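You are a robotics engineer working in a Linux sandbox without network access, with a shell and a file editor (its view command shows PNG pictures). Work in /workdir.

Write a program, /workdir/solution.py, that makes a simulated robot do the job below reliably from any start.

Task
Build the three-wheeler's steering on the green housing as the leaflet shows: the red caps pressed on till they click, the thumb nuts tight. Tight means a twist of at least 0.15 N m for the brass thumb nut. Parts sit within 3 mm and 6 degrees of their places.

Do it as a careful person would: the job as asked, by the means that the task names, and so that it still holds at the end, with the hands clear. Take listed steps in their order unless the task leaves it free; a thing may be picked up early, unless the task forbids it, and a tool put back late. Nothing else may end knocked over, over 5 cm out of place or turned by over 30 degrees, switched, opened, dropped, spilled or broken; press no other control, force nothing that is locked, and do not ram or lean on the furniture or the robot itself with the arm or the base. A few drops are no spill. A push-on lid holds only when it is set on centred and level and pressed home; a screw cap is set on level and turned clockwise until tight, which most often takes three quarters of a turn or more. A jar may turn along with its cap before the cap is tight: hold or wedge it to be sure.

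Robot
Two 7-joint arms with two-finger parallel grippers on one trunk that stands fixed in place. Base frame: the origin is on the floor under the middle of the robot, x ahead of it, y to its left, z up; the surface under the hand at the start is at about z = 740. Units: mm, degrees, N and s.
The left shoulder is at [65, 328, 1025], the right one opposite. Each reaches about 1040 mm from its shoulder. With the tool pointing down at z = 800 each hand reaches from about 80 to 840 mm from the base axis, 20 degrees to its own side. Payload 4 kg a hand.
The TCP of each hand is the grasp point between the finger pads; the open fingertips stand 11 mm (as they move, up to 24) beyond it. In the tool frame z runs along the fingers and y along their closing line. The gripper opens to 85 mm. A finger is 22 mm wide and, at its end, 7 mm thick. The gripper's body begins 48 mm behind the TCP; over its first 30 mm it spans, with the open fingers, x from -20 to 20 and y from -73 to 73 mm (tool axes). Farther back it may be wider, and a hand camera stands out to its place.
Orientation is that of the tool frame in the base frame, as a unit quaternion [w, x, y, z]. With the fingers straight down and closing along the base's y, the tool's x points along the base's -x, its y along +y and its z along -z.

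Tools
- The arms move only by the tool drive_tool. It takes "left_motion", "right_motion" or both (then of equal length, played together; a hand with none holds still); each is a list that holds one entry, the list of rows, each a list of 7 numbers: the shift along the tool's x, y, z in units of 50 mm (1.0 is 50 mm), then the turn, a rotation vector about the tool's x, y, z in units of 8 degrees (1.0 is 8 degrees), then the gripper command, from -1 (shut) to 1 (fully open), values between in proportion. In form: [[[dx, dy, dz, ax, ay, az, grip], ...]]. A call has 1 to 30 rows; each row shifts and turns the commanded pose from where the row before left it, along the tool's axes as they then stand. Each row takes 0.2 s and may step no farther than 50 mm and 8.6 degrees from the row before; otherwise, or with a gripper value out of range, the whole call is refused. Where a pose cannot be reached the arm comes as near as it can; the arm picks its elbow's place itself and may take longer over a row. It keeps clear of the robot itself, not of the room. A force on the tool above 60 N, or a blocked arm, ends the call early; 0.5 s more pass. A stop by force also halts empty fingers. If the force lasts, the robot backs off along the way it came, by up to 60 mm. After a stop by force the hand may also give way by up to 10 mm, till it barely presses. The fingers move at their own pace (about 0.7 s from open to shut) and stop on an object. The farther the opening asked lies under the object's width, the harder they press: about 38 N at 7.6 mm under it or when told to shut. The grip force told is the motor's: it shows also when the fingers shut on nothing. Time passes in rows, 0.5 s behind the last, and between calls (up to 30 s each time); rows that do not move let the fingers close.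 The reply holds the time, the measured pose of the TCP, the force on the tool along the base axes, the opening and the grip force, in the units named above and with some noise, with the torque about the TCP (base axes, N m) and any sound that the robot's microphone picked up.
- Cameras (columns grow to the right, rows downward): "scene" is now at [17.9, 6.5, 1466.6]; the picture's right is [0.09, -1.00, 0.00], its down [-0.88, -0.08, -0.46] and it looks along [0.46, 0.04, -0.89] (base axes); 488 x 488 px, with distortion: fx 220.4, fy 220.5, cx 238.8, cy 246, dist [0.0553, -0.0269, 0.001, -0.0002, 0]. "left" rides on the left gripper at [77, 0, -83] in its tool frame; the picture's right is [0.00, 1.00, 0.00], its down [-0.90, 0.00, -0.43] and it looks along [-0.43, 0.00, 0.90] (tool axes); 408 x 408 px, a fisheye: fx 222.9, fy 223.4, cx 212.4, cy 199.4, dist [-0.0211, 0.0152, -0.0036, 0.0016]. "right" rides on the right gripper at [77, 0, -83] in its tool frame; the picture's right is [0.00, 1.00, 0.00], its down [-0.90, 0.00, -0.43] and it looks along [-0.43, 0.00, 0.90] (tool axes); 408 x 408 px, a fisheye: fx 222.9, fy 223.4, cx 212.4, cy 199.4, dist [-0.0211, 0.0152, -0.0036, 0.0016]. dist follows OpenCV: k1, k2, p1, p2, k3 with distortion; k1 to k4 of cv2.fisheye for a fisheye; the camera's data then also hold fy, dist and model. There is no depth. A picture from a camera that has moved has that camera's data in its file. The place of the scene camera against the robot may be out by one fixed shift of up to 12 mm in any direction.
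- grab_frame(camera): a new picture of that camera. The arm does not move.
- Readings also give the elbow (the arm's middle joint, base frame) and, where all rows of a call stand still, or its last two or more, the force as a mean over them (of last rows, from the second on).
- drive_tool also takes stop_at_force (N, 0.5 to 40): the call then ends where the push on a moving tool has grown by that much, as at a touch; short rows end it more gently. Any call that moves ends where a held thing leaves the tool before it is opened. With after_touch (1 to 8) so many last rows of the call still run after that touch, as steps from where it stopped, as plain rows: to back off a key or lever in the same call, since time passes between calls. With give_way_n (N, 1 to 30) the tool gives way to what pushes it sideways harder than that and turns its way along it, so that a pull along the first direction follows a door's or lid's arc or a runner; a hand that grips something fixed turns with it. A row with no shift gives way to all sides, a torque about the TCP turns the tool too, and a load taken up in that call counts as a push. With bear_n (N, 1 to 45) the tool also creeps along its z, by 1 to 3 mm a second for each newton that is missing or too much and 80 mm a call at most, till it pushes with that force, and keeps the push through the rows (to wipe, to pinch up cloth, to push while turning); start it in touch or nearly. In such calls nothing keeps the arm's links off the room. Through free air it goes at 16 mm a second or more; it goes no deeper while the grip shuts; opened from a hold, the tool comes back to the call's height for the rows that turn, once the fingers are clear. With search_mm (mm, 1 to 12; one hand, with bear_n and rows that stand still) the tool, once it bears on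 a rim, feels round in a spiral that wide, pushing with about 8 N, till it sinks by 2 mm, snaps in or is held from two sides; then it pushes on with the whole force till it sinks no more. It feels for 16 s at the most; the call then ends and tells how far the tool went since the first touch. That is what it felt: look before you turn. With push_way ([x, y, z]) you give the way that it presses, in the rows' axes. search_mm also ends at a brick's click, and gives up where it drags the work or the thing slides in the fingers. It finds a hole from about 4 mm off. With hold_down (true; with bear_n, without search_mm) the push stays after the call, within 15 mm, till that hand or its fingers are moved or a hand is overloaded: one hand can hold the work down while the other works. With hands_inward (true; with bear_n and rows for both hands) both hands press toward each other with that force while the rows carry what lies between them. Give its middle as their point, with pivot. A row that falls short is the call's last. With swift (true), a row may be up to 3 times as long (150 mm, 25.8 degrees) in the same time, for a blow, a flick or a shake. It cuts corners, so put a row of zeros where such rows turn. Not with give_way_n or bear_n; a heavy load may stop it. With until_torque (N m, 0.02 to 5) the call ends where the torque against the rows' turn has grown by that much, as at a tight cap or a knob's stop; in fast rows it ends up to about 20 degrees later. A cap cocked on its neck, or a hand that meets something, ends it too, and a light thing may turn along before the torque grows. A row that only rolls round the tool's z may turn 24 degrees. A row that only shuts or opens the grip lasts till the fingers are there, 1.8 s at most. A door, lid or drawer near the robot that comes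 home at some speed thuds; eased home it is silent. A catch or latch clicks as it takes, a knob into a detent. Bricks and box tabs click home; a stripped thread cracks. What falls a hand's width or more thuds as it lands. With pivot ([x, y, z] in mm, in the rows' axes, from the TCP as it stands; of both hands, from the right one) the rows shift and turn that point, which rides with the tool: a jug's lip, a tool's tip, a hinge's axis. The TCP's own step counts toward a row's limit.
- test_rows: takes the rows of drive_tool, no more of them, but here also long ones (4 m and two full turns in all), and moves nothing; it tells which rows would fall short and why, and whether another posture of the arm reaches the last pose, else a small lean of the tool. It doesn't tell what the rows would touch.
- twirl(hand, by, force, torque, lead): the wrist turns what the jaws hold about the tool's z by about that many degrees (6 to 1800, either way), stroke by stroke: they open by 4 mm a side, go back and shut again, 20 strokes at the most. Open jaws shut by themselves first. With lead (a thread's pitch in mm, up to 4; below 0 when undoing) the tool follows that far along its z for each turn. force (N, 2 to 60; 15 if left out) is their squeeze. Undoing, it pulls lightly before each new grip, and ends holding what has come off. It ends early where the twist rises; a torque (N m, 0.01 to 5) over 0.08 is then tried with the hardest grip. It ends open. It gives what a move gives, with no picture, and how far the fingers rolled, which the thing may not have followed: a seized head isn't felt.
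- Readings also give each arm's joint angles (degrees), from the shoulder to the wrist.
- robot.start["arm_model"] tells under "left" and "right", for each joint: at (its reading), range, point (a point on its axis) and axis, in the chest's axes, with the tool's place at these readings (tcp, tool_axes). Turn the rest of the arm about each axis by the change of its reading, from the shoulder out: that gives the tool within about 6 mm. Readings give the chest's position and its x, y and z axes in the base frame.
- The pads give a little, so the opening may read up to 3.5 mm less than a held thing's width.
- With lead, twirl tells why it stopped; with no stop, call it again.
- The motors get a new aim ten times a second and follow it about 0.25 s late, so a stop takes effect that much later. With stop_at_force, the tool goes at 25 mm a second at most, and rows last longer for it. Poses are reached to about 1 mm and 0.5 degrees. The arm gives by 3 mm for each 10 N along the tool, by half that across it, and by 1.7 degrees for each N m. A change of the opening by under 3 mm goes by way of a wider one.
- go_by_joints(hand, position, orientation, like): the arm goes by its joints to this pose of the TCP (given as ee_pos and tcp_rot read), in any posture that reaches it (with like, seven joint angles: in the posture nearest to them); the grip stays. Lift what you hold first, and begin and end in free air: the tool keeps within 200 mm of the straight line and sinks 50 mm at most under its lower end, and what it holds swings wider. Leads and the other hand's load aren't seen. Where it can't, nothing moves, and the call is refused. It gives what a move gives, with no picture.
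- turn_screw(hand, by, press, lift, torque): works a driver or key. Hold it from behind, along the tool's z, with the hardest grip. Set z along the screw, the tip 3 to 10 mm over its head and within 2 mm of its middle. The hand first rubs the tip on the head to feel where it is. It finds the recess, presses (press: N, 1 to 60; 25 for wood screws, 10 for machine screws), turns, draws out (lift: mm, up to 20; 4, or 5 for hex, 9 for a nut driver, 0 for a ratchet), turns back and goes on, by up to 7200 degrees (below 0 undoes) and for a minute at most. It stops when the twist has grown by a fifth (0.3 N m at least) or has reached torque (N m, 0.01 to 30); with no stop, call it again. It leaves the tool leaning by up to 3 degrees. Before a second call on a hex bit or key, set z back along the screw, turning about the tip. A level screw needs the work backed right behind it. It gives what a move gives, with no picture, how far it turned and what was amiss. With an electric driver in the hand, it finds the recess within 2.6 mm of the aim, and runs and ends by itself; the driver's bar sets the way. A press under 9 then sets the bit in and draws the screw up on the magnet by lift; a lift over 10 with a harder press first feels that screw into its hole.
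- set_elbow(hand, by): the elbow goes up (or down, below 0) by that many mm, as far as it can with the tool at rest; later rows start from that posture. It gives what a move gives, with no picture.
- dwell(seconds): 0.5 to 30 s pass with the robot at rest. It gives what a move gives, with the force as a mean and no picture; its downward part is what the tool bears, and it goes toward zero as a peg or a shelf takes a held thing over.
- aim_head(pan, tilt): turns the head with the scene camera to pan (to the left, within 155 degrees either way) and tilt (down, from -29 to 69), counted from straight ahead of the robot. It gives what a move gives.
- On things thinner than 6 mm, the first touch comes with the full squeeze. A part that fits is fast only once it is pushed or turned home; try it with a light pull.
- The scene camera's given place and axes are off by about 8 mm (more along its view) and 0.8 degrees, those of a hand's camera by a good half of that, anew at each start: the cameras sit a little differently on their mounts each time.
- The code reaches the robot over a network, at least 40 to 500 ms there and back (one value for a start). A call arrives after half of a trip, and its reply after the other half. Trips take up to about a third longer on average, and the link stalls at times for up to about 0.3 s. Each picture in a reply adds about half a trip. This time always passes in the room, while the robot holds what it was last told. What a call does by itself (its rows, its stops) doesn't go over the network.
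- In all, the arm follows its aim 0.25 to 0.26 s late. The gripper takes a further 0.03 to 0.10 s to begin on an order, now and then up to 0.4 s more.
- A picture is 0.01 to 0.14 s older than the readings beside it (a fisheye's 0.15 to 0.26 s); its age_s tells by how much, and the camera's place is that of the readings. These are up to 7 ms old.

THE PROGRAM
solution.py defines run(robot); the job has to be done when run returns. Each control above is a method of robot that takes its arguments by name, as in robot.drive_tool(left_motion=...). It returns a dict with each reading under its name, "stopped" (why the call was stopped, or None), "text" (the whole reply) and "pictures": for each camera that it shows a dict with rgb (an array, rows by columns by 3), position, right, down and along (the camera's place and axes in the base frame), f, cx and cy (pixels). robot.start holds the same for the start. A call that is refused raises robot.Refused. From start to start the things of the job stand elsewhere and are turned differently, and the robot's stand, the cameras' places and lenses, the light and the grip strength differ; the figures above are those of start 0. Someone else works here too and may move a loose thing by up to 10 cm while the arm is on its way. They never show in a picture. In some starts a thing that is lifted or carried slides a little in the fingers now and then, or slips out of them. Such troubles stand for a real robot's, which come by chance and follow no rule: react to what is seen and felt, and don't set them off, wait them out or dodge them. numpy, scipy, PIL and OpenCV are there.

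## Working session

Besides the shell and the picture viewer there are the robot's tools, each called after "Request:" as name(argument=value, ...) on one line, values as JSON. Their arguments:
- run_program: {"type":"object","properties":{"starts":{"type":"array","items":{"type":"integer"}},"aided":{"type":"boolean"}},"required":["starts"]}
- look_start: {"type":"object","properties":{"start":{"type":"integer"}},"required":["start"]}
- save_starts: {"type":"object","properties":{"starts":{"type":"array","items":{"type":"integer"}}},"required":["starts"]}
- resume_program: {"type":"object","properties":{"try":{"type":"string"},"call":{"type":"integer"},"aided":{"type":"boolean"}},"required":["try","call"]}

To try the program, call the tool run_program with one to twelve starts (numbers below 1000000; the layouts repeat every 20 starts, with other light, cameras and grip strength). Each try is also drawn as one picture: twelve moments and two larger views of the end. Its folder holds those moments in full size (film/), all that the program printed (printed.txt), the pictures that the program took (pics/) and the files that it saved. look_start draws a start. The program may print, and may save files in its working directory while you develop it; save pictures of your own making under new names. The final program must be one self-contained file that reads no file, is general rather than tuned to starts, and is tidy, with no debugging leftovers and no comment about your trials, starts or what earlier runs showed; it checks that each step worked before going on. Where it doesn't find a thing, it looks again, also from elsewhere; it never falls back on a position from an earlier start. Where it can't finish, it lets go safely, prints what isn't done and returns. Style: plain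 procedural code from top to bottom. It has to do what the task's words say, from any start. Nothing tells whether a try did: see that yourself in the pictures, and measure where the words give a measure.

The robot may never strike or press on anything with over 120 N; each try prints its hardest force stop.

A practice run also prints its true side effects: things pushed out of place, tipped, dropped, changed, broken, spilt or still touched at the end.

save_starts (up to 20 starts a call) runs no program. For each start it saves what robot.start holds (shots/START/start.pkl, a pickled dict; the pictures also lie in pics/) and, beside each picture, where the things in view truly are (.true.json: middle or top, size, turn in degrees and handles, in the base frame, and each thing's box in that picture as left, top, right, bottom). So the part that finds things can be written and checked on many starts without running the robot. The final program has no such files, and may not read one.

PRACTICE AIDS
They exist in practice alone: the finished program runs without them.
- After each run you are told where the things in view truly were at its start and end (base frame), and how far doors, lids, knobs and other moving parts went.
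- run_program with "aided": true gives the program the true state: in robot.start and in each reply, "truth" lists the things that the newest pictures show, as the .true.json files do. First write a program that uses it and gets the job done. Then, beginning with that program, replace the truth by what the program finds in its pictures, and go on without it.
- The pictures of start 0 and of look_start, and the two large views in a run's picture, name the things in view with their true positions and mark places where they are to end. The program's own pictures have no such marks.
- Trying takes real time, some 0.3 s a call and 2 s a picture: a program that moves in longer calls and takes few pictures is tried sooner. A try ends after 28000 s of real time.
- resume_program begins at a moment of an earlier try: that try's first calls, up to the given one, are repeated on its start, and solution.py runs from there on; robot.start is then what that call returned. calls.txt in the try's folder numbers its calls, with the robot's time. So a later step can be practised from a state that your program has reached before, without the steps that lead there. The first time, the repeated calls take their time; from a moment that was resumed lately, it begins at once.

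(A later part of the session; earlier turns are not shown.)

```bash
cd /workdir && cat src/p8* dev/log.py; cat dev/ev.sh dev/L.sh; cat dev/h.py dev/ed.py dev/show.py
```

```text
# ---------------------------------------------------------------- the job

def carry_out(part, move, aside=False):
    """Pick the part and take it where the move leads; True if it was fitted."""
    arm, origin = move.arm, move.pose
    note("MOVE", arm.name, move.grasp.width, "cost", move.cost, "stand", move.stand_up, "tool", (move.pose @ move.grasp.pose)[:3, 2], "rest", None if move.rest is None else (move.rest[:3, 3], move.rest[2, :3]))  #D
    if not pick(part, move):
        return False
    if lift(part, arm):
        measure_hold(part, take_view(arm))
        planned = inverse(move.grasp.pose)
        if distance(inverse(part.hold), move.grasp.pose) > 4 or angle(part.hold, planned) > 8:
            move = replan(part, move, aside)
            note("REPLAN", move and (move.cost, move.rest is None))  #D
        if move:
            part.hold, origin = part.hold @ inverse(move.turn), origin @ inverse(move.turn)
            if move.rest is not None:
                put_down(part, arm, move.rest)
            elif insert(part, arm):
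                return True
    if holding(arm) and not put_down(part, arm, origin) and holding(arm):
        set_down(part, arm)
    if arm.opening == 0:
        note("LOST")  #D
        carried(part, arm)
        let_go(arm, 30)
    return False


def make_room(part):
    """Move the nearest loose part out of the way of one that no hand can get at."""
    loose = [other for other in state.parts if other is not part and other.pose is not None and not other.fitted]
    for other in sorted(loose, key=lambda other: gap(other.solid, other.pose, part.solid, part.pose))[:2]:
        if gap(other.solid, other.pose, part.solid, part.pose) < 80 and locate(other):
            move = plan(other, aside=True)
            if move:
                carry_out(other, move, aside=True)
                return


def install(part):
    """Fit one part, starting over from where it then lies whenever a step fails."""
    for _ in range(10):
        note("=====", part.name, part.goal[1, 3])  #D
        if not locate(part):
            note("NOT FOUND")  #D
            continue
        compare(part)  #D
        move = plan(part)
        if not move:
            note("NO PLAN")  #D
            make_room(part)
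        elif carry_out(part, move) and sits_right(part):
            compare(part)  #D
            return True
    return False


def take_stock():
    """Find the housing, calibrate both hand cameras on it and note where all parts lie."""
    for arm in state.arms.values():
        set_posture(arm, arm.home)
    place = spot_housing()
    if place is None:
        return False
    state.cloth = [solid_of(box(-400, 400, -600, 600, TABLE_Z, 55))]
    views = []
    for arm in state.arms.values():
        set_board(arm, pose_of(place))
    for arm in state.arms.values():
        own = calibrate(arm) or calibrate(arm)
        note("board", arm.board[:3, 3], turn_vector(arm.board[:3, :3]), arm.lens, turn_vector(arm.lens_turn), arm.tint)  #D
        if not own:
            return False
        views += own
    state.cloth = spot_cloth(views)
    survey(state.parts, views)
    [compare(part) for part in state.parts]  #D
    return True


def run(robot):
    wake(robot)
    try:
        if take_stock():
            for part in state.parts:
                checkpoint(part)  #D
                part.fitted = install(part)
                if not part.fitted:
                    break
            for arm in state.arms.values():
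                travel(arm, arm.home)
        else:
            print("The green housing was not found.")
    except robot.Refused as refusal:
        print("The robot refused a move:", refusal)
    missing = [part.name for part in state.parts if not part.fitted]
    print("Not fitted: " + ", ".join(missing) if missing else "The steering is built.")


# ---- development logging (not part of the final program)
import pickle, time, os, copy
np.set_printoptions(suppress=True, precision=1, linewidth=200)
DEV = SimpleNamespace(f=open('log.txt', 'w', buffering=1), calls=0, truth=[], views=[], marks=[], pics=0)
def fmt(a):
    if isinstance(a, (float, np.floating)): return f'{a:.2f}'
    if isinstance(a, tuple): return '(' + ' '.join(map(fmt, a)) + ')'
    return str(a)
def note(*a): print(f"{state.reading['time']:7.1f} #{DEV.calls}", *map(fmt, a), file=DEV.f)
def delta(frame, a, b): return np.r_[(b[:3, 3] - a[:3, 3]) @ frame[:3, :3], turn_vector(b[:3, :3] @ a[:3, :3].T) @ frame[:3, :3]]
def compare(part):
    if part.pose is None: return note('  ?', part.name, 'MISSING')
    q = part.solid.points; c = apply(part.pose, (q.min(0) + q.max(0)) / 2); arm = nearest_arm(c)
    ts = [(apply(inverse(arm.board), t['centre']), t) for t in DEV.truth if part.name in t['name']]
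    extra = ()
    if ts:
        tc, t = min(ts, key=lambda x: np.linalg.norm(x[0] - c)); extra = ('truth', tc, 'err', c - tc, 'tilt', t['tilt'], 'yaw', t['yaw'])
    note('  ?', part.name, c, 'tilt', round(np.degrees(np.arccos(np.clip(part.pose[2, 2], -1, 1)))), part.pose[2, :3], *extra)
def mark(view, part):
    if holding(view.arm):
        q = part.solid.points; c = apply(part.pose, (q.min(0) + q.max(0)) / 2)
        ts = [(apply(inverse(view.arm.board), t['centre']), t) for t in DEV.last if part.name in t['name']]
        if ts:
            tc, t = min(ts, key=lambda x: np.linalg.norm(x[0] - c))
            note('  intool', part.name, apply(inverse(view.tool), tc), 'err', (c - tc) @ view.tool[:3, :3], 'tilt', round(np.degrees(np.arccos(np.clip(part.pose[2, 2], -1, 1)))), t['tilt'])
    DEV.marks.append(dict(n=view.n, part=[p is part for p in state.parts].index(True), poses=[p.pose for p in state.parts], housing=state.housing))
def snapshot():
    return dict(arms=state.arms, cloth=state.cloth, housing=state.housing, parts=[(p.pose, p.fitted) for p in state.parts], calls=DEV.calls)
def dump():
    pickle.dump(dict(snapshot(), views=DEV.views, marks=DEV.marks), open('data.pkl', 'wb'))
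def checkpoint(part):
    k = [p is part for p in state.parts].index(True); note('checkpoint', k)
    pickle.dump(snapshot(), open(f'cp{k}.pkl', 'wb')); dump()
class Spy:
    def __init__(self, robot): self.r = robot; self.start = robot.start; self.Refused = robot.Refused
    def __getattr__(self, name):
        def call(**kw):
            DEV.calls += 1
            r = getattr(self.r, name)(**kw)
            if name == 'grab_frame':
                DEV.pics += 1
                new = [t for t in r.get('truth', []) if 'tilt' in t]
                for n in {t['name'] for t in new}:
                    mine = [t for t in new if t['name'] == n]; old = [t for t in DEV.truth if t['name'] == n]
                    old = [o for o in old if all(np.linalg.norm(np.subtract(o['centre'], t['centre'])) > 10 for t in mine)]
                    DEV.truth = [t for t in DEV.truth if t['name'] != n] + (mine + old)[:2]
                DEV.last = new
            else:
                heard = [l for l in r['text'].splitlines() if l.startswith('heard')]
                if heard or (r['stopped'] and 'as much as was asked' not in r['stopped'] and 'it sank and' not in r['stopped']): note('   !', name, heard, (r['stopped'] or '')[:200])
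            return r
        return call
_take_view = take_view
def take_view(arm):
    v = _take_view(arm); v.n = len(DEV.views)
    DEV.views.append(dict(side=arm.side, call=DEV.calls, pic=DEV.pics, truth=DEV.last, poses=[p.pose for p in state.parts], housing=state.housing, **{k: getattr(v, k) for k in ('axes', 'raw_tool', 'opening', 'focal', 'centre', 'dist')}))
    return v
_examine = examine
def examine(part, place, *a):
    ok = _examine(part, place, *a); note('examined', part.name, place, ok); return ok
_run = run
def run(robot):
    try: _run(Spy(robot))
    finally: dump(); note('END cpu', time.process_time())
#!/bin/bash
# unusual events of the runs
for d in /workdir/runs/$1; do echo "## ${d##*/} $(tail -1 $d/log.txt)"; python3 - $d/log.txt <<'PY'
import sys,re
cur=None; seen={}; 
for l in open(sys.argv[1]):
    l=re.sub(' +',' ',l.strip()); w=l.split(' ',2); b=w[2]
    if b.startswith('====='):
        again=b==cur; cur=b
        if not again: continue
    elif not re.search(r'NO PLAN|NOT FOUND|LOST|REPLAN|TRAVEL|no travel|MISSING|examined.*False|^! (?!.*snap)(?!twirl.*rose to)|draw out|caught False|rest \(|[A-Z]{4,}:',b): continue
    k=(cur,b[:8]); seen[k]=seen.get(k,0)+1
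    if seen[k]<=2: print(' ',w[1],(cur or '')[6:].replace('.00',''),'|','again' if b.startswith('==') else b[:170])
PY
done
L () 
{ 
    awk -v a=$2 -v b=$3 '{n=substr($2,2)+0} n>=a&&n<=b' runs/$1/log.txt | sed 's/  */ /g' | cut -d' ' -f3- | cut -c1-${4:-200}
}
import pickle, json, glob, sys, time, os
for _f in sorted(glob.glob('/workdir/src/p*.py')): exec(compile(open(_f).read(), _f, 'exec'))
np.set_printoptions(suppress=True, precision=2, linewidth=170)
def boot(s):
    st = pickle.load(open(f'/workdir/shots/{s%20}/start.pkl', 'rb'))
    wake(SimpleNamespace(start=st, aim_head=lambda **k: st, grab_frame=lambda **k: st))
def pngview(f):
    p = json.load(open(f[:-4] + '.json')); arm = state.arms[1 if 'left' in f else -1]
    axes = Rotation.from_matrix(np.array([p[k] for k in ("right", "down", "along")]).T).as_matrix()
    R = axes @ Rotation.from_matrix(np.array([[0, 1, 0], [-.903, 0, -.43], [-.43, 0, .903]])).as_matrix()
    raw = pose_of(np.array(p['position']) - R @ [77, 0, -83], R)
    v = SimpleNamespace(arm=arm, rgb=cv2.imread(f)[..., ::-1].astype(np.float32), maps={}, axes=axes, raw_tool=raw, opening=85,
        focal=np.array([p['f'], p['fy']]), centre=np.array([p['cx'], p['cy']]), dist=np.array(p['dist']))
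    if arm.lens is None: arm.lens = (np.array(p["position"]) - raw[:3, 3]) @ axes
    place_camera(v); return v
def draw(view, items, things=[], sc=2, crop=None, text=''):
    im = cv2.resize(np.ascontiguousarray(view.rgb[..., ::-1]).astype(np.uint8), None, fx=sc, fy=sc, interpolation=cv2.INTER_CUBIC)
    for looks, pose in items:
        e = match_edges(view, looks, pose, things, 2)
        for p, ok, d in zip(project(view, e[:, :3]), e[:, 7], e[:, 6]):
            cv2.circle(im, tuple(np.round((p + .5) * sc - .5).astype(int).tolist()), 1 if sc > 2 else 0, (255, 255, 0) if ok and abs(d) < 1 else (255, 0, 255), -1)
    if crop:
        looks, pose = items[0]; c = (project(view, apply(pose, looks[0][1].middles[0])) + .5) * sc
        im = cv2.getRectSubPix(im, (int(crop * sc), int(crop * sc)), (float(c[0]), float(c[1])))
    cv2.putText(im, text, (3, 12), 0, .4, (255, 255, 255), 1)
    return im
def sheet(ims, cols, f='/workdir/pics/m.png'):
    h = max(i.shape[0] for i in ims); w = max(i.shape[1] for i in ims)
    ims = [cv2.copyMakeBorder(i, 0, h - i.shape[0], 0, w - i.shape[1], 0) for i in ims]
    while len(ims) % cols: ims.append(ims[0] * 0)
    cv2.imwrite(f, np.vstack([np.hstack(ims[i:i + cols]) for i in range(0, len(ims), cols)]))
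def load(run):
    d = pickle.load(open(f'{run}/data.pkl', 'rb')); boot(int(run.split('start')[1]))
    state.arms = d['arms']; vs = []
    for p in d['views']:
        v = SimpleNamespace(**p); v.arm = state.arms[v.side]; v.rgb = v.rgb.astype(np.float32); v.maps = {}; place_camera(v); vs.append(v)
    for a in state.arms.values(): balance_colours(a, [v for v in vs if v.arm is a and v.tag == 'cal']); adjust_mount(a, [v for v in vs if v.arm is a and v.tag in ('cal','over')]); [place_camera(v) for v in vs]
    for t in d['truth']: t['c'] = apply(inverse(state.arms[1].board), t['centre'])
    return vs, d['truth']
RUNS = sorted(glob.glob('/workdir/runs/011*'))
def raw(v, sc=1, text=''): return draw(v, [], sc=sc, text=text)
def note(*a): pass
def mark(*a): pass
def delta(frame, a, b): return np.r_[(b[:3, 3] - a[:3, 3]) @ frame[:3, :3], turn_vector(b[:3, :3] @ a[:3, :3].T) @ frame[:3, :3]]
def load2(run):
    """views of a logged run, pictures loaded lazily by view(n)"""
    global D, RUN
    RUN = glob.glob(f'/workdir/runs/{run}')[-1]
    D = pickle.load(open(f'{RUN}/data.pkl', 'rb')); boot(int(RUN.split('start')[1]))
    state.arms, state.cloth, state.housing = D['arms'], D['cloth'], D['housing']
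    for p, (pose, fitted) in zip(state.parts, D['parts']): p.pose, p.fitted = pose, fitted
    D['files'] = sorted([f for f in glob.glob(f'{RUN}/pics/*.png') if not os.path.basename(f).startswith('000_')], key=lambda f: int(os.path.basename(f).split('_')[0]))
    return D
def view_at(call, restore=True):
    p = min(D['views'], key=lambda v: abs(v['call'] - call))
    v = SimpleNamespace(**p); v.arm = state.arms[v.side]; v.maps = {}; v.n = [q is p for q in D['views']].index(True)
    v.rgb = cv2.imread(D['files'][v.pic - 1])[..., ::-1].astype(np.float32); place_camera(v)
    if restore:
        state.housing = v.housing
        for part, pose in zip(state.parts, v.poses): part.pose = pose
    for t in v.truth: t['c'] = apply(inverse(v.arm.board), t['centre'])
    return v
def marked(call, sc=3, crop=130):
    v = view_at(call); ms = [m for m in D['marks'] if m['n'] == v.n]
    if not ms: return raw(v, text=str(v.call))
    m = ms[-1]; state.housing = m['housing']
    for part, pose in zip(state.parts, m['poses']): part.pose = pose
    p = state.parts[m['part']]
    return draw(v, [(p.looks, p.pose)], screens(p), sc=sc, crop=crop, text=str(v.call))
import glob
def rep(old, new, n=1):
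    hits=[f for f in sorted(glob.glob('/workdir/src/p*.py'))+['/workdir/dev/log.py'] if old in open(f).read()]
    assert len(hits)==1, (hits, old[:70])
    s=open(hits[0]).read(); assert s.count(old)==n, (s.count(old), old[:70])
    open(hits[0],'w').write(s.replace(old,new))
def func(name, new):
    """replace a whole top-level function"""
    hits=[f for f in sorted(glob.glob('/workdir/src/p*.py')) if f'\ndef {name}(' in open(f).read()]
    assert len(hits)==1, (hits, name)
    s=open(hits[0]).read(); i=s.index(f'\ndef {name}(')+1; j=s.find('\n\n\n',i); j=len(s) if j<0 else j
    open(hits[0],'w').write(s[:i]+new.strip('\n')+(s[j:] or '\n') if new.strip() else s[:i]+s[j+3:])
exec(open('/workdir/dev/h.py').read())
# show.py RUN name scale crop call call ...
load2(sys.argv[1]); name=sys.argv[2]; ims=[]
for c in sys.argv[5:]:
    v=view_at(int(c))
    for t in v.truth:
        if name in t['name']: print(v.call,'board',t['c'],'tool',apply(inverse(v.tool),t['c']),t['tilt'],t['yaw'],'opening',v.opening)
    ims.append(marked(int(c),float(sys.argv[3]),int(sys.argv[4])) if int(sys.argv[4]) else raw(v,float(sys.argv[3]),str(v.call)))
sheet(ims,min(len(ims),4))
```

Request:
run_program(starts=[0,1,2,4,5,7,9,10,11,12,13,14], aided=true)

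```text
start 0: the program ran to its end; ended at 1355 s after 641 calls; force stops 0; side effects: none; picture: runs/015_start0/film.png
truly, at the start (base frame, mm): white nylon bush middle [566.0, 331.0, 762.0], turned -90.0 degrees; pink wheel knuckle middle [792.0, 595.0, 770.0], turned -103.0 degrees; yellow return block middle [847.0, 374.0, 748.0], turned -150.0 degrees; white nylon bush middle [566.0, -59.0, 762.0], turned -90.0 degrees; pink wheel knuckle middle [496.0, -316.0, 772.0], turned 120.0 degrees; yellow return block middle [709.0, 6.0, 760.0], turned 58.0 degrees; silver track rod middle [683.0, 276.0, 769.0], turned -13.0 degrees; blue clamp plate middle [776.0, 31.0, 766.0], turned -90.0 degrees; orange reflector middle [725.0, 72.0, 766.0], turned -179.0 degrees; red push-on cap middle [566.0, 391.0, 766.0], turned 90.0 degrees; brass thumb nut middle [566.0, 451.0, 766.0], turned 90.0 degrees; red push-on cap middle [566.0, -119.0, 766.0], turned 90.0 degrees; brass thumb nut middle [566.0, -179.0, 766.0], turned 90.0 degrees; green steering housing middle [637.0, 136.0, 811.0], turned -90.0 degrees
truly, at the end (base frame, mm): pink wheel knuckle middle [633.0, 229.0, 807.0], turned -91.0 degrees; yellow return block middle [586.0, 154.0, 800.0], turned 91.0 degrees; pink wheel knuckle middle [633.0, 44.0, 807.0], turned -91.0 degrees; yellow return block middle [587.0, 118.0, 800.0], turned 90.0 degrees; silver track rod middle [586.0, 137.0, 812.0], turned -90.0 degrees; blue clamp plate middle [637.0, 136.0, 825.0], turned -90.0 degrees; orange reflector middle [558.0, 135.0, 806.0], turned -90.0 degrees; red push-on cap middle [586.0, 206.0, 821.0], turned 95.0 degrees; brass thumb nut middle [579.0, 476.0, 758.0], turned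 -146.0 degrees; red push-on cap middle [586.0, 68.0, 821.0], turned 138.0 degrees; brass thumb nut middle [566.0, -179.0, 766.0], turned 90.0 degrees; red towel middle [475.0, -609.0, 759.0], its own corners [[379.0, -660.0, 758.0], [404.0, -528.0, 743.0], [414.0, -531.0, 758.0], [499.0, -680.0, 781.0]], 29% lying open; green steering housing middle [638.0, 136.0, 811.0], turned -90.0 degrees
Not fitted: nut, nut

start 1: the program ran to its end; ended at 1411 s after 563 calls; force stops 0; side effects: none; picture: runs/015_start1/film.png
truly, at the start (base frame, mm): white nylon bush middle [616.0, 231.0, 762.0], turned -90.0 degrees; pink wheel knuckle middle [560.0, 181.0, 777.0], turned -11.0 degrees; yellow return block middle [637.0, -68.0, 760.0], turned -149.0 degrees; white nylon bush middle [616.0, -159.0, 762.0], turned -90.0 degrees; pink wheel knuckle middle [701.0, -277.0, 782.0], turned 12.0 degrees; yellow return block middle [518.0, -259.0, 748.0], turned -56.0 degrees; silver track rod middle [826.0, 141.0, 772.0], turned -90.0 degrees; blue clamp plate middle [826.0, -69.0, 766.0], turned -90.0 degrees; orange reflector middle [700.0, -178.0, 766.0], turned -179.0 degrees; red push-on cap middle [616.0, 291.0, 766.0], turned 90.0 degrees; brass thumb nut middle [616.0, 351.0, 766.0], turned 90.0 degrees; red push-on cap middle [616.0, -219.0, 766.0], turned 90.0 degrees; brass thumb nut middle [616.0, -279.0, 766.0], turned 90.0 degrees; green steering housing middle [687.0, 36.0, 811.0], turned -90.0 degrees; steering board middle [716.0, 36.0, 776.0], turned -90.0 degrees
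truly, at the end (base frame, mm): white nylon bush middle [687.0, 104.0, 794.0], turned -91.0 degrees; pink wheel knuckle middle [684.0, 129.0, 807.0], turned -91.0 degrees; yellow return block middle [636.0, 55.0, 800.0], turned 89.0 degrees; pink wheel knuckle middle [681.0, -56.0, 807.0], turned -91.0 degrees; yellow return block middle [636.0, 19.0, 800.0], turned -91.0 degrees; silver track rod middle [636.0, 37.0, 813.0], turned -90.0 degrees; blue clamp plate middle [686.0, 36.0, 825.0], turned -91.0 degrees; orange reflector middle [608.0, 37.0, 806.0], turned -91.0 degrees; red push-on cap middle [637.0, 106.0, 821.0], turned 102.0 degrees; brass thumb nut middle [686.0, 68.0, 835.0], turned 48.0 degrees; red push-on cap middle [635.0, -32.0, 821.0], turned 98.0 degrees; brass thumb nut middle [686.0, 4.0, 835.0], turned -10.0 degrees
The steering is built.

start 2: the program ran to its end; ended at 1566 s after 738 calls; force stops 0; side effects: none; picture: runs/015_start2/film.png
truly, at the start (base frame, mm): white nylon bush middle [566.0, 231.0, 762.0], turned -90.0 degrees; pink wheel knuckle middle [796.0, 519.0, 769.0], turned -2.0 degrees; yellow return block middle [524.0, 124.0, 760.0], turned -66.0 degrees; white nylon bush middle [566.0, -159.0, 762.0], turned -90.0 degrees; pink wheel knuckle middle [693.0, -305.0, 782.0], turned -7.0 degrees; yellow return block middle [628.0, -281.0, 760.0], turned -90.0 degrees; silver track rod middle [621.0, 457.0, 750.0], turned -18.0 degrees; blue clamp plate middle [776.0, -69.0, 766.0], turned -90.0 degrees; orange reflector middle [470.0, -15.0, 754.0], turned -177.0 degrees; red push-on cap middle [566.0, 291.0, 766.0], turned 90.0 degrees; brass thumb nut middle [566.0, 351.0, 766.0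], turned 90.0 degrees; red push-on cap middle [566.0, -219.0, 766.0], turned 90.0 degrees; brass thumb nut middle [566.0, -279.0, 766.0], turned 90.0 degrees; green steering housing middle [637.0, 36.0, 811.0], turned -90.0 degrees; steering board middle [666.0, 36.0, 776.0], turned -90.0 degrees
truly, at the end (base frame, mm): pink wheel knuckle middle [632.0, 130.0, 807.0], turned -89.0 degrees; yellow return block middle [586.0, 56.0, 800.0], turned -91.0 degrees; white nylon bush middle [635.0, -31.0, 794.0], turned -90.0 degrees; pink wheel knuckle middle [631.0, -55.0, 807.0], turned -91.0 degrees; yellow return block middle [586.0, 20.0, 800.0], turned -91.0 degrees; silver track rod middle [418.0, 132.0, 750.0], turned -30.0 degrees; blue clamp plate middle [776.0, -69.0, 766.0], turned -90.0 degrees; orange reflector middle [558.0, 38.0, 806.0], turned -90.0 degrees; red push-on cap middle [566.0, 291.0, 766.0], turned 90.0 degrees; brass thumb nut middle [566.0, 351.0, 766.0], turned 90.0 degrees; red push-on cap middle [566.0, -219.0, 766.0], turned 90.0 degrees; brass thumb nut middle [566.0, -279.0, 766.0], turned 90.0 degrees
Not fitted: rod, cap, cap, plate, nut, nut

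start 4: the program ran to its end; ended at 1745 s after 866 calls; force stops 0; side effects: none; picture: runs/015_start4/film.png
truly, at the start (base frame, mm): white nylon bush middle [516.0, 281.0, 762.0], turned -90.0 degrees; pink wheel knuckle middle [830.0, 401.0, 770.0], turned -12.0 degrees; yellow return block middle [558.0, 461.0, 760.0], turned 40.0 degrees; white nylon bush middle [516.0, -109.0, 762.0], turned -90.0 degrees; pink wheel knuckle middle [622.0, -276.0, 782.0], turned 131.0 degrees; yellow return block middle [468.0, -148.0, 760.0], turned -31.0 degrees; silver track rod middle [577.0, 264.0, 769.0], turned -106.0 degrees; blue clamp plate middle [726.0, -19.0, 766.0], turned -90.0 degrees; orange reflector middle [609.0, -71.0, 766.0], turned -171.0 degrees; red push-on cap middle [516.0, 341.0, 766.0], turned 90.0 degrees; brass thumb nut middle [516.0, 401.0, 766.0], turned 90.0 degrees; red push-on cap middle [516.0, -169.0, 766.0], turned 90.0 degrees; brass thumb nut middle [516.0, -229.0, 766.0], turned 90.0 degrees; green steering housing middle [588.0, 86.0, 811.0], turned -90.0 degrees; steering board middle [616.0, 86.0, 776.0], turned -90.0 degrees
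truly, at the end (base frame, mm): white nylon bush middle [587.0, 155.0, 794.0], turned -87.0 degrees; pink wheel knuckle middle [796.0, 396.0, 783.0], turned 0.0 degrees; yellow return block middle [536.0, 105.0, 800.0], turned 90.0 degrees; white nylon bush middle [516.0, -109.0, 762.0], turned -90.0 degrees; pink wheel knuckle middle [622.0, -276.0, 782.0], turned 131.0 degrees; yellow return block middle [535.0, 69.0, 800.0], turned 90.0 degrees; silver track rod middle [577.0, 264.0, 769.0], turned -106.0 degrees; blue clamp plate middle [726.0, -19.0, 766.0], turned -90.0 degrees; orange reflector middle [509.0, 88.0, 806.0], turned -91.0 degrees; red push-on cap middle [516.0, 341.0, 766.0], turned 90.0 degrees; brass thumb nut middle [516.0, 401.0, 766.0], turned 90.0 degrees; red push-on cap middle [516.0, -169.0, 766.0], turned 90.0 degrees; brass thumb nut middle [516.0, -229.0, 766.0], turned 90.0 degrees; green steering housing middle [587.0, 87.0, 811.0], turned -90.0 degrees; red towel middle [425.0, -659.0, 759.0], its own corners [[329.0, -710.0, 758.0], [354.0, -578.0, 743.0], [364.0, -581.0, 758.0], [449.0, -731.0, 781.0]], 29% lying open; steering board middle [616.0, 86.0, 776.0], turned -90.0 degrees
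Not fitted: bush, bush, knuckle, knuckle, rod, cap, cap, plate, nut, nut

start 5: the program ran to its end; ended at 1765 s after 668 calls; force stops 0; side effects: none; picture: runs/015_start5/film.png
truly, at the start (base frame, mm): white nylon bush middle [516.0, 231.0, 762.0], turned -90.0 degrees; pink wheel knuckle middle [701.0, 502.0, 770.0], turned 65.0 degrees; yellow return block middle [478.0, 195.0, 760.0], turned 24.0 degrees; white nylon bush middle [516.0, -159.0, 762.0], turned -90.0 degrees; pink wheel knuckle middle [881.0, -200.0, 777.0], turned 90.0 degrees; yellow return block middle [664.0, 147.0, 760.0], turned -102.0 degrees; silver track rod middle [655.0, 252.0, 769.0], turned 2.0 degrees; blue clamp plate middle [726.0, -69.0, 766.0], turned -90.0 degrees; orange reflector middle [658.0, -14.0, 766.0], turned -85.0 degrees; red push-on cap middle [516.0, 291.0, 766.0], turned 90.0 degrees; brass thumb nut middle [516.0, 351.0, 766.0], turned 90.0 degrees; red push-on cap middle [516.0, -219.0, 766.0], turned 90.0 degrees; brass thumb nut middle [516.0, -279.0, 766.0], turned 90.0 degrees; green steering housing middle [588.0, 36.0, 811.0], turned -90.0 degrees; steering board middle [616.0, 36.0, 776.0], turned -90.0 degrees
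truly, at the end (base frame, mm): pink wheel knuckle middle [584.0, 129.0, 807.0], turned -91.0 degrees; yellow return block middle [536.0, 55.0, 800.0], turned 89.0 degrees; pink wheel knuckle middle [581.0, -56.0, 807.0], turned -91.0 degrees; yellow return block middle [536.0, 19.0, 800.0], turned 89.0 degrees; silver track rod middle [536.0, 37.0, 813.0], turned 89.0 degrees; blue clamp plate middle [586.0, 37.0, 825.0], turned -91.0 degrees; orange reflector middle [509.0, 37.0, 806.0], turned -91.0 degrees; red push-on cap middle [537.0, 106.0, 821.0], turned 98.0 degrees; brass thumb nut middle [586.0, 68.0, 835.0], turned 43.0 degrees; red push-on cap middle [535.0, -32.0, 821.0], turned -102.0 degrees; brass thumb nut middle [586.0, 4.0, 835.0], turned 118.0 degrees; green steering housing middle [588.0, 36.0, 811.0], turned -91.0 degrees; red towel middle [425.0, -709.0, 759.0], its own corners [[329.0, -760.0, 758.0], [354.0, -628.0, 743.0], [364.0, -631.0, 758.0], [449.0, -781.0, 781.0]], 29% lying open
The steering is built.

start 7: the program ran to its end; ended at 1592 s after 643 calls; force stops 0; side effects: none; picture: runs/015_start7/film.png
truly, at the start (base frame, mm): white nylon bush middle [516.0, 231.0, 762.0], turned -90.0 degrees; pink wheel knuckle middle [629.0, 496.0, 770.0], turned 145.0 degrees; yellow return block middle [707.0, 255.0, 760.0], turned 13.0 degrees; white nylon bush middle [516.0, -159.0, 762.0], turned -90.0 degrees; pink wheel knuckle middle [711.0, -316.0, 782.0], turned 73.0 degrees; yellow return block middle [637.0, -137.0, 760.0], turned -45.0 degrees; silver track rod middle [726.0, 141.0, 772.0], turned -90.0 degrees; blue clamp plate middle [726.0, -69.0, 766.0], turned -90.0 degrees; orange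 reflector middle [428.0, -280.0, 754.0], turned 7.0 degrees; red push-on cap middle [516.0, 291.0, 766.0], turned 90.0 degrees; brass thumb nut middle [516.0, 351.0, 766.0], turned 90.0 degrees; red push-on cap middle [516.0, -219.0, 766.0], turned 90.0 degrees; brass thumb nut middle [516.0, -279.0, 766.0], turned 90.0 degrees; green steering housing middle [587.0, 36.0, 811.0], turned -90.0 degrees; steering board middle [616.0, 36.0, 776.0], turned -90.0 degrees
truly, at the end (base frame, mm): pink wheel knuckle middle [583.0, 129.0, 807.0], turned -91.0 degrees; yellow return block middle [536.0, 55.0, 800.0], turned 89.0 degrees; pink wheel knuckle middle [582.0, -56.0, 807.0], turned -90.0 degrees; yellow return block middle [535.0, 18.0, 800.0], turned 90.0 degrees; silver track rod middle [536.0, 36.0, 813.0], turned -91.0 degrees; blue clamp plate middle [585.0, 37.0, 825.0], turned 89.0 degrees; orange reflector middle [508.0, 37.0, 806.0], turned 89.0 degrees; red push-on cap middle [536.0, 105.0, 821.0], turned 105.0 degrees; brass thumb nut middle [586.0, 68.0, 835.0], turned 38.0 degrees; red push-on cap middle [535.0, -32.0, 821.0], turned -95.0 degrees; brass thumb nut middle [586.0, 4.0, 835.0], turned 119.0 degrees; green steering housing middle [587.0, 36.0, 811.0], turned -91.0 degrees; red towel middle [425.0, -709.0, 759.0], its own corners [[329.0, -760.0, 758.0], [354.0, -628.0, 743.0], [364.0, -631.0, 758.0], [449.0, -780.0, 781.0]], 29% lying open
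The steering is built.

start 9: the program ran to its end; ended at 1448 s after 628 calls; force stops 0; side effects: none; picture: runs/015_start9/film.png
truly, at the start (base frame, mm): white nylon bush middle [516.0, 131.0, 762.0], turned -90.0 degrees; pink wheel knuckle middle [574.0, 444.0, 770.0], turned -13.0 degrees; yellow return block middle [449.0, 195.0, 748.0], turned -7.0 degrees; white nylon bush middle [516.0, -259.0, 762.0], turned -90.0 degrees; pink wheel knuckle middle [727.0, -389.0, 782.0], turned -168.0 degrees; yellow return block middle [565.0, -233.0, 760.0], turned 47.0 degrees; silver track rod middle [658.0, 139.0, 769.0], turned 166.0 degrees; blue clamp plate middle [726.0, -169.0, 766.0], turned -90.0 degrees; orange reflector middle [648.0, -142.0, 766.0], turned 71.0 degrees; red push-on cap middle [516.0, 191.0, 766.0], turned 90.0 degrees; brass thumb nut middle [516.0, 251.0, 766.0], turned 90.0 degrees; red push-on cap middle [516.0, -319.0, 766.0], turned 90.0 degrees; brass thumb nut middle [516.0, -379.0, 766.0], turned 90.0 degrees; green steering housing middle [588.0, -64.0, 811.0], turned -90.0 degrees; steering board middle [616.0, -64.0, 776.0], turned -90.0 degrees
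truly, at the end (base frame, mm): pink wheel knuckle middle [583.0, 29.0, 807.0], turned -90.0 degrees; yellow return block middle [536.0, -45.0, 800.0], turned -91.0 degrees; pink wheel knuckle middle [582.0, -156.0, 807.0], turned -90.0 degrees; yellow return block middle [535.0, -82.0, 800.0], turned 89.0 degrees; silver track rod middle [536.0, -64.0, 813.0], turned -90.0 degrees; blue clamp plate middle [586.0, -64.0, 825.0], turned -91.0 degrees; orange reflector middle [508.0, -63.0, 806.0], turned 89.0 degrees; red push-on cap middle [537.0, 5.0, 821.0], turned 111.0 degrees; brass thumb nut middle [586.0, -32.0, 835.0], turned 34.0 degrees; red push-on cap middle [535.0, -133.0, 821.0], turned 115.0 degrees; brass thumb nut middle [586.0, -96.0, 835.0], turned 89.0 degrees; green steering housing middle [587.0, -64.0, 811.0], turned -91.0 degrees
The steering is built.

start 10: the program ran to its end; ended at 1880 s after 736 calls; force stops 0; side effects: none; picture: runs/015_start10/film.png
truly, at the start (base frame, mm): white nylon bush middle [516.0, 231.0, 762.0], turned -90.0 degrees; pink wheel knuckle middle [457.0, 245.0, 777.0], turned -2.0 degrees; yellow return block middle [635.0, 147.0, 760.0], turned 95.0 degrees; white nylon bush middle [516.0, -159.0, 762.0], turned -90.0 degrees; pink wheel knuckle middle [835.0, -224.0, 770.0], turned -5.0 degrees; yellow return block middle [452.0, -12.0, 748.0], turned 79.0 degrees; silver track rod middle [708.0, 219.0, 770.0], turned -84.0 degrees; blue clamp plate middle [726.0, -69.0, 766.0], turned -90.0 degrees; orange reflector middle [668.0, 80.0, 766.0], turned -14.0 degrees; red push-on cap middle [516.0, 291.0, 766.0], turned 90.0 degrees; brass thumb nut middle [516.0, 351.0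, 766.0], turned 90.0 degrees; red push-on cap middle [516.0, -219.0, 766.0], turned 90.0 degrees; brass thumb nut middle [516.0, -279.0, 766.0], turned 90.0 degrees; green steering housing middle [588.0, 36.0, 811.0], turned -90.0 degrees; steering board middle [616.0, 36.0, 776.0], turned -90.0 degrees
truly, at the end (base frame, mm): pink wheel knuckle middle [582.0, 128.0, 807.0], turned -90.0 degrees; yellow return block middle [536.0, 54.0, 800.0], turned 90.0 degrees; pink wheel knuckle middle [583.0, -57.0, 807.0], turned -90.0 degrees; yellow return block middle [536.0, 18.0, 800.0], turned 90.0 degrees; silver track rod middle [536.0, 36.0, 813.0], turned -90.0 degrees; blue clamp plate middle [586.0, 36.0, 825.0], turned -90.0 degrees; orange reflector middle [509.0, 36.0, 806.0], turned -90.0 degrees; red push-on cap middle [535.0, 105.0, 821.0], turned 101.0 degrees; brass thumb nut middle [586.0, 68.0, 835.0], turned 39.0 degrees; red push-on cap middle [536.0, -33.0, 821.0], turned -91.0 degrees; brass thumb nut middle [586.0, 4.0, 835.0], turned 76.0 degrees; green steering housing middle [587.0, 36.0, 811.0], turned -90.0 degrees; red towel middle [425.0, -709.0, 759.0], its own corners [[329.0, -760.0, 758.0], [354.0, -628.0, 743.0], [364.0, -631.0, 758.0], [449.0, -781.0, 781.0]], 29% lying open
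The steering is built.

start 11: the program ran to its end; ended at 1592 s after 678 calls; force stops 0; side effects: none; picture: runs/015_start11/film.png
truly, at the start (base frame, mm): white nylon bush middle [516.0, 231.0, 762.0], turned -90.0 degrees; pink wheel knuckle middle [763.0, 343.0, 781.0], turned -78.0 degrees; yellow return block middle [661.0, 308.0, 760.0], turned 162.0 degrees; white nylon bush middle [516.0, -159.0, 762.0], turned -90.0 degrees; pink wheel knuckle middle [376.0, -50.0, 770.0], turned 7.0 degrees; yellow return block middle [580.0, -343.0, 760.0], turned -177.0 degrees; silver track rod middle [650.0, 201.0, 769.0], turned -39.0 degrees; blue clamp plate middle [726.0, -69.0, 766.0], turned -90.0 degrees; orange reflector middle [517.0, -370.0, 743.0], turned 125.0 degrees; red push-on cap middle [516.0, 291.0, 766.0], turned 90.0 degrees; brass thumb nut middle [516.0, 351.0, 766.0], turned 90.0 degrees; red push-on cap middle [516.0, -219.0, 766.0], turned 90.0 degrees; brass thumb nut middle [516.0, -279.0, 766.0], turned 90.0 degrees; green steering housing middle [587.0, 36.0, 811.0], turned -90.0 degrees; steering board middle [616.0, 36.0, 776.0], turned -90.0 degrees; steering leaflet middle [880.0, 35.0, 873.0], turned -90.0 degrees
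truly, at the end (base frame, mm): pink wheel knuckle middle [583.0, 129.0, 807.0], turned -91.0 degrees; yellow return block middle [536.0, 55.0, 800.0], turned 90.0 degrees; pink wheel knuckle middle [582.0, -56.0, 807.0], turned -90.0 degrees; yellow return block middle [535.0, 18.0, 800.0], turned 89.0 degrees; silver track rod middle [536.0, 37.0, 813.0], turned 90.0 degrees; blue clamp plate middle [586.0, 36.0, 825.0], turned 89.0 degrees; orange reflector middle [508.0, 37.0, 806.0], turned 90.0 degrees; red push-on cap middle [537.0, 105.0, 821.0], turned 108.0 degrees; brass thumb nut middle [586.0, 68.0, 835.0], turned 38.0 degrees; red push-on cap middle [535.0, -32.0, 821.0], turned -103.0 degrees; brass thumb nut middle [586.0, 4.0, 835.0], turned 117.0 degrees; green steering housing middle [588.0, 36.0, 811.0], turned -91.0 degrees; red towel middle [425.0, -709.0, 759.0], its own corners [[329.0, -760.0, 758.0], [354.0, -628.0, 743.0], [364.0, -631.0, 758.0], [449.0, -780.0, 781.0]], 29% lying open
The steering is built.

start 12: the program ran to its end; ended at 1563 s after 639 calls; force stops 0; side effects: none; picture: runs/015_start12/film.png
truly, at the start (base frame, mm): white nylon bush middle [516.0, 181.0, 762.0], turned -90.0 degrees; pink wheel knuckle middle [616.0, 159.0, 782.0], turned -57.0 degrees; yellow return block middle [509.0, 357.0, 760.0], turned 4.0 degrees; white nylon bush middle [516.0, -209.0, 762.0], turned -90.0 degrees; pink wheel knuckle middle [881.0, -252.0, 770.0], turned -32.0 degrees; yellow return block middle [678.0, -94.0, 760.0], turned -179.0 degrees; silver track rod middle [689.0, 339.0, 769.0], turned -124.0 degrees; blue clamp plate middle [726.0, -119.0, 766.0], turned -90.0 degrees; orange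 reflector middle [611.0, -320.0, 766.0], turned 178.0 degrees; red push-on cap middle [516.0, 241.0, 766.0], turned 90.0 degrees; brass thumb nut middle [516.0, 301.0, 766.0], turned 90.0 degrees; red push-on cap middle [516.0, -269.0, 766.0], turned 90.0 degrees; brass thumb nut middle [516.0, -329.0, 766.0], turned 90.0 degrees; green steering housing middle [588.0, -14.0, 811.0], turned -90.0 degrees; steering board middle [616.0, -14.0, 776.0], turned -90.0 degrees; steering leaflet middle [878.0, -14.0, 873.0], turned -90.0 degrees
truly, at the end (base frame, mm): pink wheel knuckle middle [582.0, 79.0, 807.0], turned -90.0 degrees; yellow return block middle [535.0, 4.0, 800.0], turned 90.0 degrees; pink wheel knuckle middle [582.0, -106.0, 807.0], turned -89.0 degrees; yellow return block middle [535.0, -32.0, 800.0], turned -90.0 degrees; silver track rod middle [535.0, -14.0, 813.0], turned -90.0 degrees; blue clamp plate middle [585.0, -14.0, 825.0], turned -90.0 degrees; orange reflector middle [508.0, -14.0, 806.0], turned -90.0 degrees; red push-on cap middle [535.0, 54.0, 821.0], turned 107.0 degrees; brass thumb nut middle [586.0, 18.0, 835.0], turned 28.0 degrees; red push-on cap middle [536.0, -83.0, 821.0], turned 114.0 degrees; brass thumb nut middle [586.0, -46.0, 835.0], turned 89.0 degrees
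The steering is built.

start 13: the program ran to its end; ended at 1519 s after 609 calls; force stops 0; side effects: none; picture: runs/015_start13/film.png
truly, at the start (base frame, mm): white nylon bush middle [566.0, 281.0, 762.0], turned -90.0 degrees; pink wheel knuckle middle [749.0, 411.0, 801.0], turned -26.0 degrees; yellow return block middle [611.0, -22.0, 760.0], turned -83.0 degrees; white nylon bush middle [566.0, -109.0, 762.0], turned -90.0 degrees; pink wheel knuckle middle [669.0, -368.0, 772.0], turned -99.0 degrees; yellow return block middle [502.0, -35.0, 748.0], turned -120.0 degrees; silver track rod middle [604.0, 271.0, 769.0], turned 92.0 degrees; blue clamp plate middle [776.0, -19.0, 766.0], turned -90.0 degrees; orange reflector middle [473.0, -115.0, 754.0], turned -74.0 degrees; red push-on cap middle [566.0, 341.0, 766.0], turned 90.0 degrees; brass thumb nut middle [566.0, 401.0, 766.0], turned 90.0 degrees; red push-on cap middle [566.0, -169.0, 766.0], turned 90.0 degrees; brass thumb nut middle [566.0, -229.0, 766.0], turned 90.0 degrees; green steering housing middle [638.0, 86.0, 811.0], turned -90.0 degrees; steering board middle [666.0, 86.0, 776.0], turned -90.0 degrees
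truly, at the end (base frame, mm): pink wheel knuckle middle [633.0, 179.0, 807.0], turned -91.0 degrees; yellow return block middle [586.0, 105.0, 800.0], turned 89.0 degrees; pink wheel knuckle middle [632.0, -6.0, 807.0], turned -90.0 degrees; yellow return block middle [586.0, 68.0, 800.0], turned -91.0 degrees; silver track rod middle [586.0, 86.0, 813.0], turned 89.0 degrees; blue clamp plate middle [636.0, 86.0, 825.0], turned -91.0 degrees; orange reflector middle [558.0, 86.0, 806.0], turned -91.0 degrees; red push-on cap middle [587.0, 155.0, 821.0], turned 96.0 degrees; brass thumb nut middle [636.0, 118.0, 835.0], turned 27.0 degrees; red push-on cap middle [585.0, 18.0, 821.0], turned -103.0 degrees; brass thumb nut middle [636.0, 54.0, 835.0], turned 79.0 degrees; red towel middle [475.0, -659.0, 759.0], its own corners [[379.0, -710.0, 758.0], [404.0, -578.0, 743.0], [414.0, -581.0, 758.0], [499.0, -731.0, 781.0]], 29% lying open; green steering housing middle [638.0, 86.0, 811.0], turned -91.0 degrees
The steering is built.

start 14: the program ran to its end; ended at 1686 s after 574 calls; force stops 0; side effects: none; picture: runs/015_start14/film.png
truly, at the start (base frame, mm): white nylon bush middle [516.0, 181.0, 762.0], turned -90.0 degrees; pink wheel knuckle middle [744.0, 341.0, 777.0], turned -180.0 degrees; yellow return block middle [435.0, -84.0, 748.0], turned -8.0 degrees; white nylon bush middle [516.0, -209.0, 762.0], turned -90.0 degrees; pink wheel knuckle middle [649.0, -263.0, 793.0], turned 178.0 degrees; yellow return block middle [694.0, -402.0, 755.0], turned -57.0 degrees; silver track rod middle [726.0, 91.0, 772.0], turned -90.0 degrees; blue clamp plate middle [726.0, -119.0, 766.0], turned -90.0 degrees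; orange reflector middle [790.0, -317.0, 754.0], turned -2.0 degrees; red push-on cap middle [516.0, 241.0, 766.0], turned 90.0 degrees; brass thumb nut middle [516.0, 301.0, 766.0], turned 90.0 degrees; red push-on cap middle [516.0, -269.0, 766.0], turned 90.0 degrees; brass thumb nut middle [516.0, -329.0, 766.0], turned 90.0 degrees; green steering housing middle [588.0, -14.0, 811.0], turned -90.0 degrees; steering board middle [616.0, -14.0, 776.0], turned -90.0 degrees
truly, at the end (base frame, mm): pink wheel knuckle middle [583.0, 79.0, 807.0], turned -91.0 degrees; yellow return block middle [536.0, 5.0, 800.0], turned -91.0 degrees; pink wheel knuckle middle [582.0, -106.0, 807.0], turned -90.0 degrees; yellow return block middle [536.0, -32.0, 800.0], turned 89.0 degrees; silver track rod middle [536.0, -13.0, 813.0], turned -91.0 degrees; blue clamp plate middle [586.0, -13.0, 825.0], turned 90.0 degrees; orange reflector middle [508.0, -13.0, 806.0], turned 90.0 degrees; red push-on cap middle [537.0, 55.0, 821.0], turned 115.0 degrees; brass thumb nut middle [586.0, 18.0, 835.0], turned 34.0 degrees; red push-on cap middle [535.0, -82.0, 821.0], turned 111.0 degrees; brass thumb nut middle [586.0, -46.0, 835.0], turned 93.0 degrees
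The steering is built.
```

```bash
cd /workdir; dev/ev.sh '015*' | cut -c1-170
```

```text
## 015_start0  1354.6 #641 END cpu 60.88
  #88 block 18 | MOVE left 26 cost 7.69 stand 0 tool [ 0.4 -0.6 -0.7] rest ([ 15. 470. -44.] [0. 0. 1.])
  #106 block 18 | again
  #259 knuckle 68 | MOVE left 24 cost 13.89 stand 0 tool [ 0.1 0.6 -0.8] rest ([-174.2 80.9 -29.5] [-0.6 0.6 -0.6])
  #277 knuckle 68 | again
  #284 knuckle 68 | MOVE left 24 cost 7.83 stand 0 tool [-0.6 -0.6 -0.6] rest ([-183.7 83. -43.4] [-0.6 0.6 0.6])
  #297 knuckle 68 | again
  #343 knuckle -68 | MOVE right 24 cost 7.96 stand 0 tool [ 0.4 0.7 -0.6] rest ([-183.7 -383. -43.4] [-0.6 -0.6 0.6])
  #361 knuckle -68 | again
  #577 nut 32 | ! drive_tool [] stopped in row 7 (left hand): the held thing left the tool; the commanded pose is now the measured one
  #577 nut 32 | TRAVEL FAILED [-0.1 32.1 86.7] [-0. -0. -1.] 270.29 28.58 [ 25. 37.8 -24.6 79.4 16. 66.2 104.5] [-15.3 47.8 -0. 64.6 -0.9 68.3 119.5]
  #577 nut 32 | LOST
  #579 nut 32 | again
  #591 nut 32 | NO PLAN
  #591 nut 32 | again
  #597 nut 32 | NO PLAN
## 015_start1  1411.2 #563 END cpu 49.82
  #405 plate 0 | MOVE right 32 cost 16.42 stand 0 tool [ 0.2 0.3 -0.9] rest ([-215. -100. -36.] [0. 0. 1.])
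  #417 plate 0 | REPLAN (4.00 False)
  #422 plate 0 | again
## 015_start10  1880.3 #736 END cpu 67.99
  #50 reflector 0 | MOVE left 40 cost 12.00 stand 0 tool [-0.2 -0.7 -0.7] rest ([ 15. 470. -38.] [0. 0. 1.])
  #69 reflector 0 | again
  #145 block -18 | MOVE left 26 cost 7.20 stand 0 tool [ 0. 0. -1.] rest ([-175. 0. -44.] [0. 0. 1.])
  #162 block -18 | again
  #310 knuckle -68 | MOVE right 24 cost 14.63 stand 0 tool [ 0.6 -0.1 -0.8] rest ([-170.1 -403.9 -29.5] [-0.6 -0.6 -0.6])
  #320 knuckle -68 | draw out [-5. -8.7 0. ]
  #325 knuckle -68 | ! drive_tool [] stopped in row 7 (right hand): the held thing left the tool; the commanded pose is now the measured one
  #325 knuckle -68 | TRAVEL FAILED [-190.4 -375.5 41.2] [-0.6 -0.6 -0.6] 417.57 177.73 [ 20.4 47. -19.5 66.7 6. 40.3 87.7] [ 17.4 55.5 0. 86.2 -20.7 88.9 -60.8]
  #325 knuckle -68 | LOST
  #327 knuckle -68 | again
  #343 knuckle -68 | MOVE right 24 cost 8.65 stand 24 tool [ 0.4 -0.1 -0.9] rest ([-179.4 -400.9 -43.4] [-0.6 -0.6 0.6])
  #357 knuckle -68 | again
  #381 knuckle -68 | REPLAN (6.91 False)
  #403 knuckle -68 | ! drive_tool [] stopped in row 23 (right hand): the held thing left the tool; the commanded pose is now the measured one
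  #403 knuckle -68 | TRAVEL FAILED [ -10.6 -115.1 109.4] [ 0.3 -0. -1. ] 0.89 0.14 [ 23.5 35.6 10.9 87.7 -20.6 46.3 44.4] [ 30.3 34.8 0. 88.3 -11.6 44.6 37.4]
  #403 knuckle -68 | LOST
  #444 knuckle -68 | REPLAN (0.01 True)
## 015_start11  1591.9 #678 END cpu 54.96
  #49 reflector 0 | MOVE right 40 cost 14.73 stand 0 tool [ 0.6 0.4 -0.7] rest ([ 15. -180. -26.] [0. 0. 1.])
  #69 reflector 0 | again
  #349 knuckle -68 | REPLAN (6.22 False)
  #354 knuckle -68 | again
## 015_start12  1562.6 #639 END cpu 45.49
  #286 knuckle -68 | MOVE right 24 cost 18.36 stand 12 tool [ 0.5 0.3 -0.8] rest ([-174.9 -423.1 -26.4] [ 0. -0.6 -0.8])
  #297 knuckle -68 | draw out [-17.5 -30.3 0. ]
  #301 knuckle -68 | REPLAN (13.89 False)
  #307 knuckle -68 | again
  #315 knuckle -68 | MOVE right 24 cost 7.81 stand 0 tool [-0.2 0.8 -0.6] rest ([-179.4 -400.9 -43.4] [-0.6 -0.6 0.6])
  #332 knuckle -68 | again
## 015_start13  1518.8 #609 END cpu 42.53
  #277 knuckle -68 | MOVE right 24 cost 8.78 stand 0 tool [-0.1 -0.6 -0.8] rest ([-225. -382.4 -40.7] [-0.8 -0.6 0. ])
  #296 knuckle -68 | again
  #349 rod 0 | draw out [-30.3 -17.5 0. ]
## 015_start14  1685.3 #574 END cpu 41.90
  #133 block -18 | ! drive_tool ['heard: thud'] stopped in row 25 (right hand): the held thing left the tool; the commanded pose is now the measured one
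  #133 block -18 | TRAVEL FAILED [-50.7 -36. 56.3] [-0. 0.5 -0.9] 73.90 9.12 [-15.4 44.6 49.1 89.5 -7.1 45.5 -55.7] [ 14.7 40.9 0. 95.4 43.8 44.8 -107.5]
  #133 block -18 | LOST
  #135 block -18 | again
## 015_start2  1565.7 #738 END cpu 95.42
  #57 reflector 0 | again
  #142 block -18 | MOVE right 26 cost 7.03 stand 0 tool [ 0.2 -0.1 -1. ] rest ([-175. -100. -44.] [0. 0. 1.])
  #159 block -18 | again
  #280 knuckle 68 | TRAVEL FAILED [-296.3 -376. 208. ] [-0. 0. -1.] 12.41 1.18 [ 5.9 -1.4 -5.8 117.8 -0.8 63.8 51.5] [ -2. -0.4 -0. 116.1 0. 64.3 48. ]
  #289 knuckle 68 | MOVE left 24 cost 10.44 stand 48 tool [ 0.2 0.3 -1. ] rest ([-183.7 283. -43.4] [-0.6 0.6 0.6])
  #304 knuckle 68 | again
  #316 knuckle 68 | MOVE left 24 cost 9.66 stand 48 tool [ 0.1 0. -1. ] rest ([-183.7 183. -43.4] [-0.6 0.6 0.6])
  #325 knuckle 68 | again
  #348 knuckle 68 | ! drive_tool [] stopped in row 1 (left hand): the held thing left the tool; the commanded pose is now the measured one
  #378 knuckle 68 | REPLAN (5.65 False)
  #490 rod 0 | MOVE left 28 cost 11.69 stand 0 tool [-0. -0.1 -1. ] rest ([-221.1 89.5 -43.2] [1. 0. 0.2])
  #492 rod 0 | again
  #514 rod 0 | MOVE left 28 cost 11.68 stand 0 tool [-0. -0. -1.] rest ([-221.1 89.5 -43.2] [1. 0. 0.2])
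  #516 rod 0 | again
  #697 rod 0 | REPLAN (8.48 False)
## 015_start4  1745.2 #866 END cpu 79.43
  #191 bush 68 | again
  #202 bush 68 | examined bush [ 0.5 69. 4.8] False
  #230 bush 68 | examined bush [405.7 416.9 -41.4] False
  #280 bush 68 | NOT FOUND
  #280 bush 68 | again
  #348 bush 68 | NOT FOUND
  #615 bush 68 | NO PLAN
  #624 bush 68 | MOVE left 24 cost 8.38 stand 48 tool [ 0.2 0.1 -1. ] rest ([-186.8 -16.3 -46.1] [0. 0.6 0.8])
## 015_start5  1764.9 #668 END cpu 53.36
  #58 reflector 0 | draw out [ -0. -10. 0.]
  #241 knuckle 68 | again
  #289 knuckle -68 | MOVE right 7 cost 28.83 stand 0 tool [ 0.3 0.5 -0.8] rest ([-249.6 -106. 8. ] [0. 1. 0.])
  #299 knuckle -68 | draw out [ -0. -35. 0.]
  #308 knuckle -68 | again
  #316 knuckle -68 | MOVE left 7 cost 20.91 stand 0 tool [-0.4 -0.7 -0.5] rest ([-277.6 135. -40.7] [-0.8 -0.6 0. ])
  #336 knuckle -68 | again
## 015_start7  1591.5 #643 END cpu 47.54
  #271 knuckle 68 | again
  #310 knuckle 68 | REPLAN (0.15 True)
## 015_start9  1448.5 #628 END cpu 49.17
  #220 knuckle 68 | TRAVEL FAILED [ 11.2 507. 77.8] [-0.3 0. -0.9] 106.09 12.65 [ 4.2 59.2 7.6 29.2 4.2 117.8 23.6] [ 9.5 57.2 0. 50. 4.3 92.8 11.7]
  #227 knuckle 68 | MOVE left 24 cost 14.41 stand 12 tool [-0.4 0.1 -0.9] rest ([-174.2 280.9 -29.5] [-0.6 0.6 -0.6])
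  #242 knuckle 68 | REPLAN (13.14 False)
  #246 knuckle 68 | again
  #256 knuckle 68 | MOVE left 24 cost 7.83 stand 0 tool [-0.6 -0.6 -0.6] rest ([-183.7 283. -43.4] [-0.6 0.6 0.6])
  #257 knuckle 68 | ! drive_tool [] stopped in row 29 (left hand): the arm was blocked; the commanded pose is now the measured one
  #257 knuckle 68 | TRAVEL FAILED [-169.7 342.1 36. ] [-0.6 -0.6 -0.6] 26.02 1.89 [ 21.5 54.9 -16. 84.6 -16.4 86. 105.7] [ 13.3 57. 0. 84.6 -25.5 88.5 116. ]
  #275 knuckle 68 | again
  #466 plate 0 | NO PLAN
  #466 plate 0 | again
```

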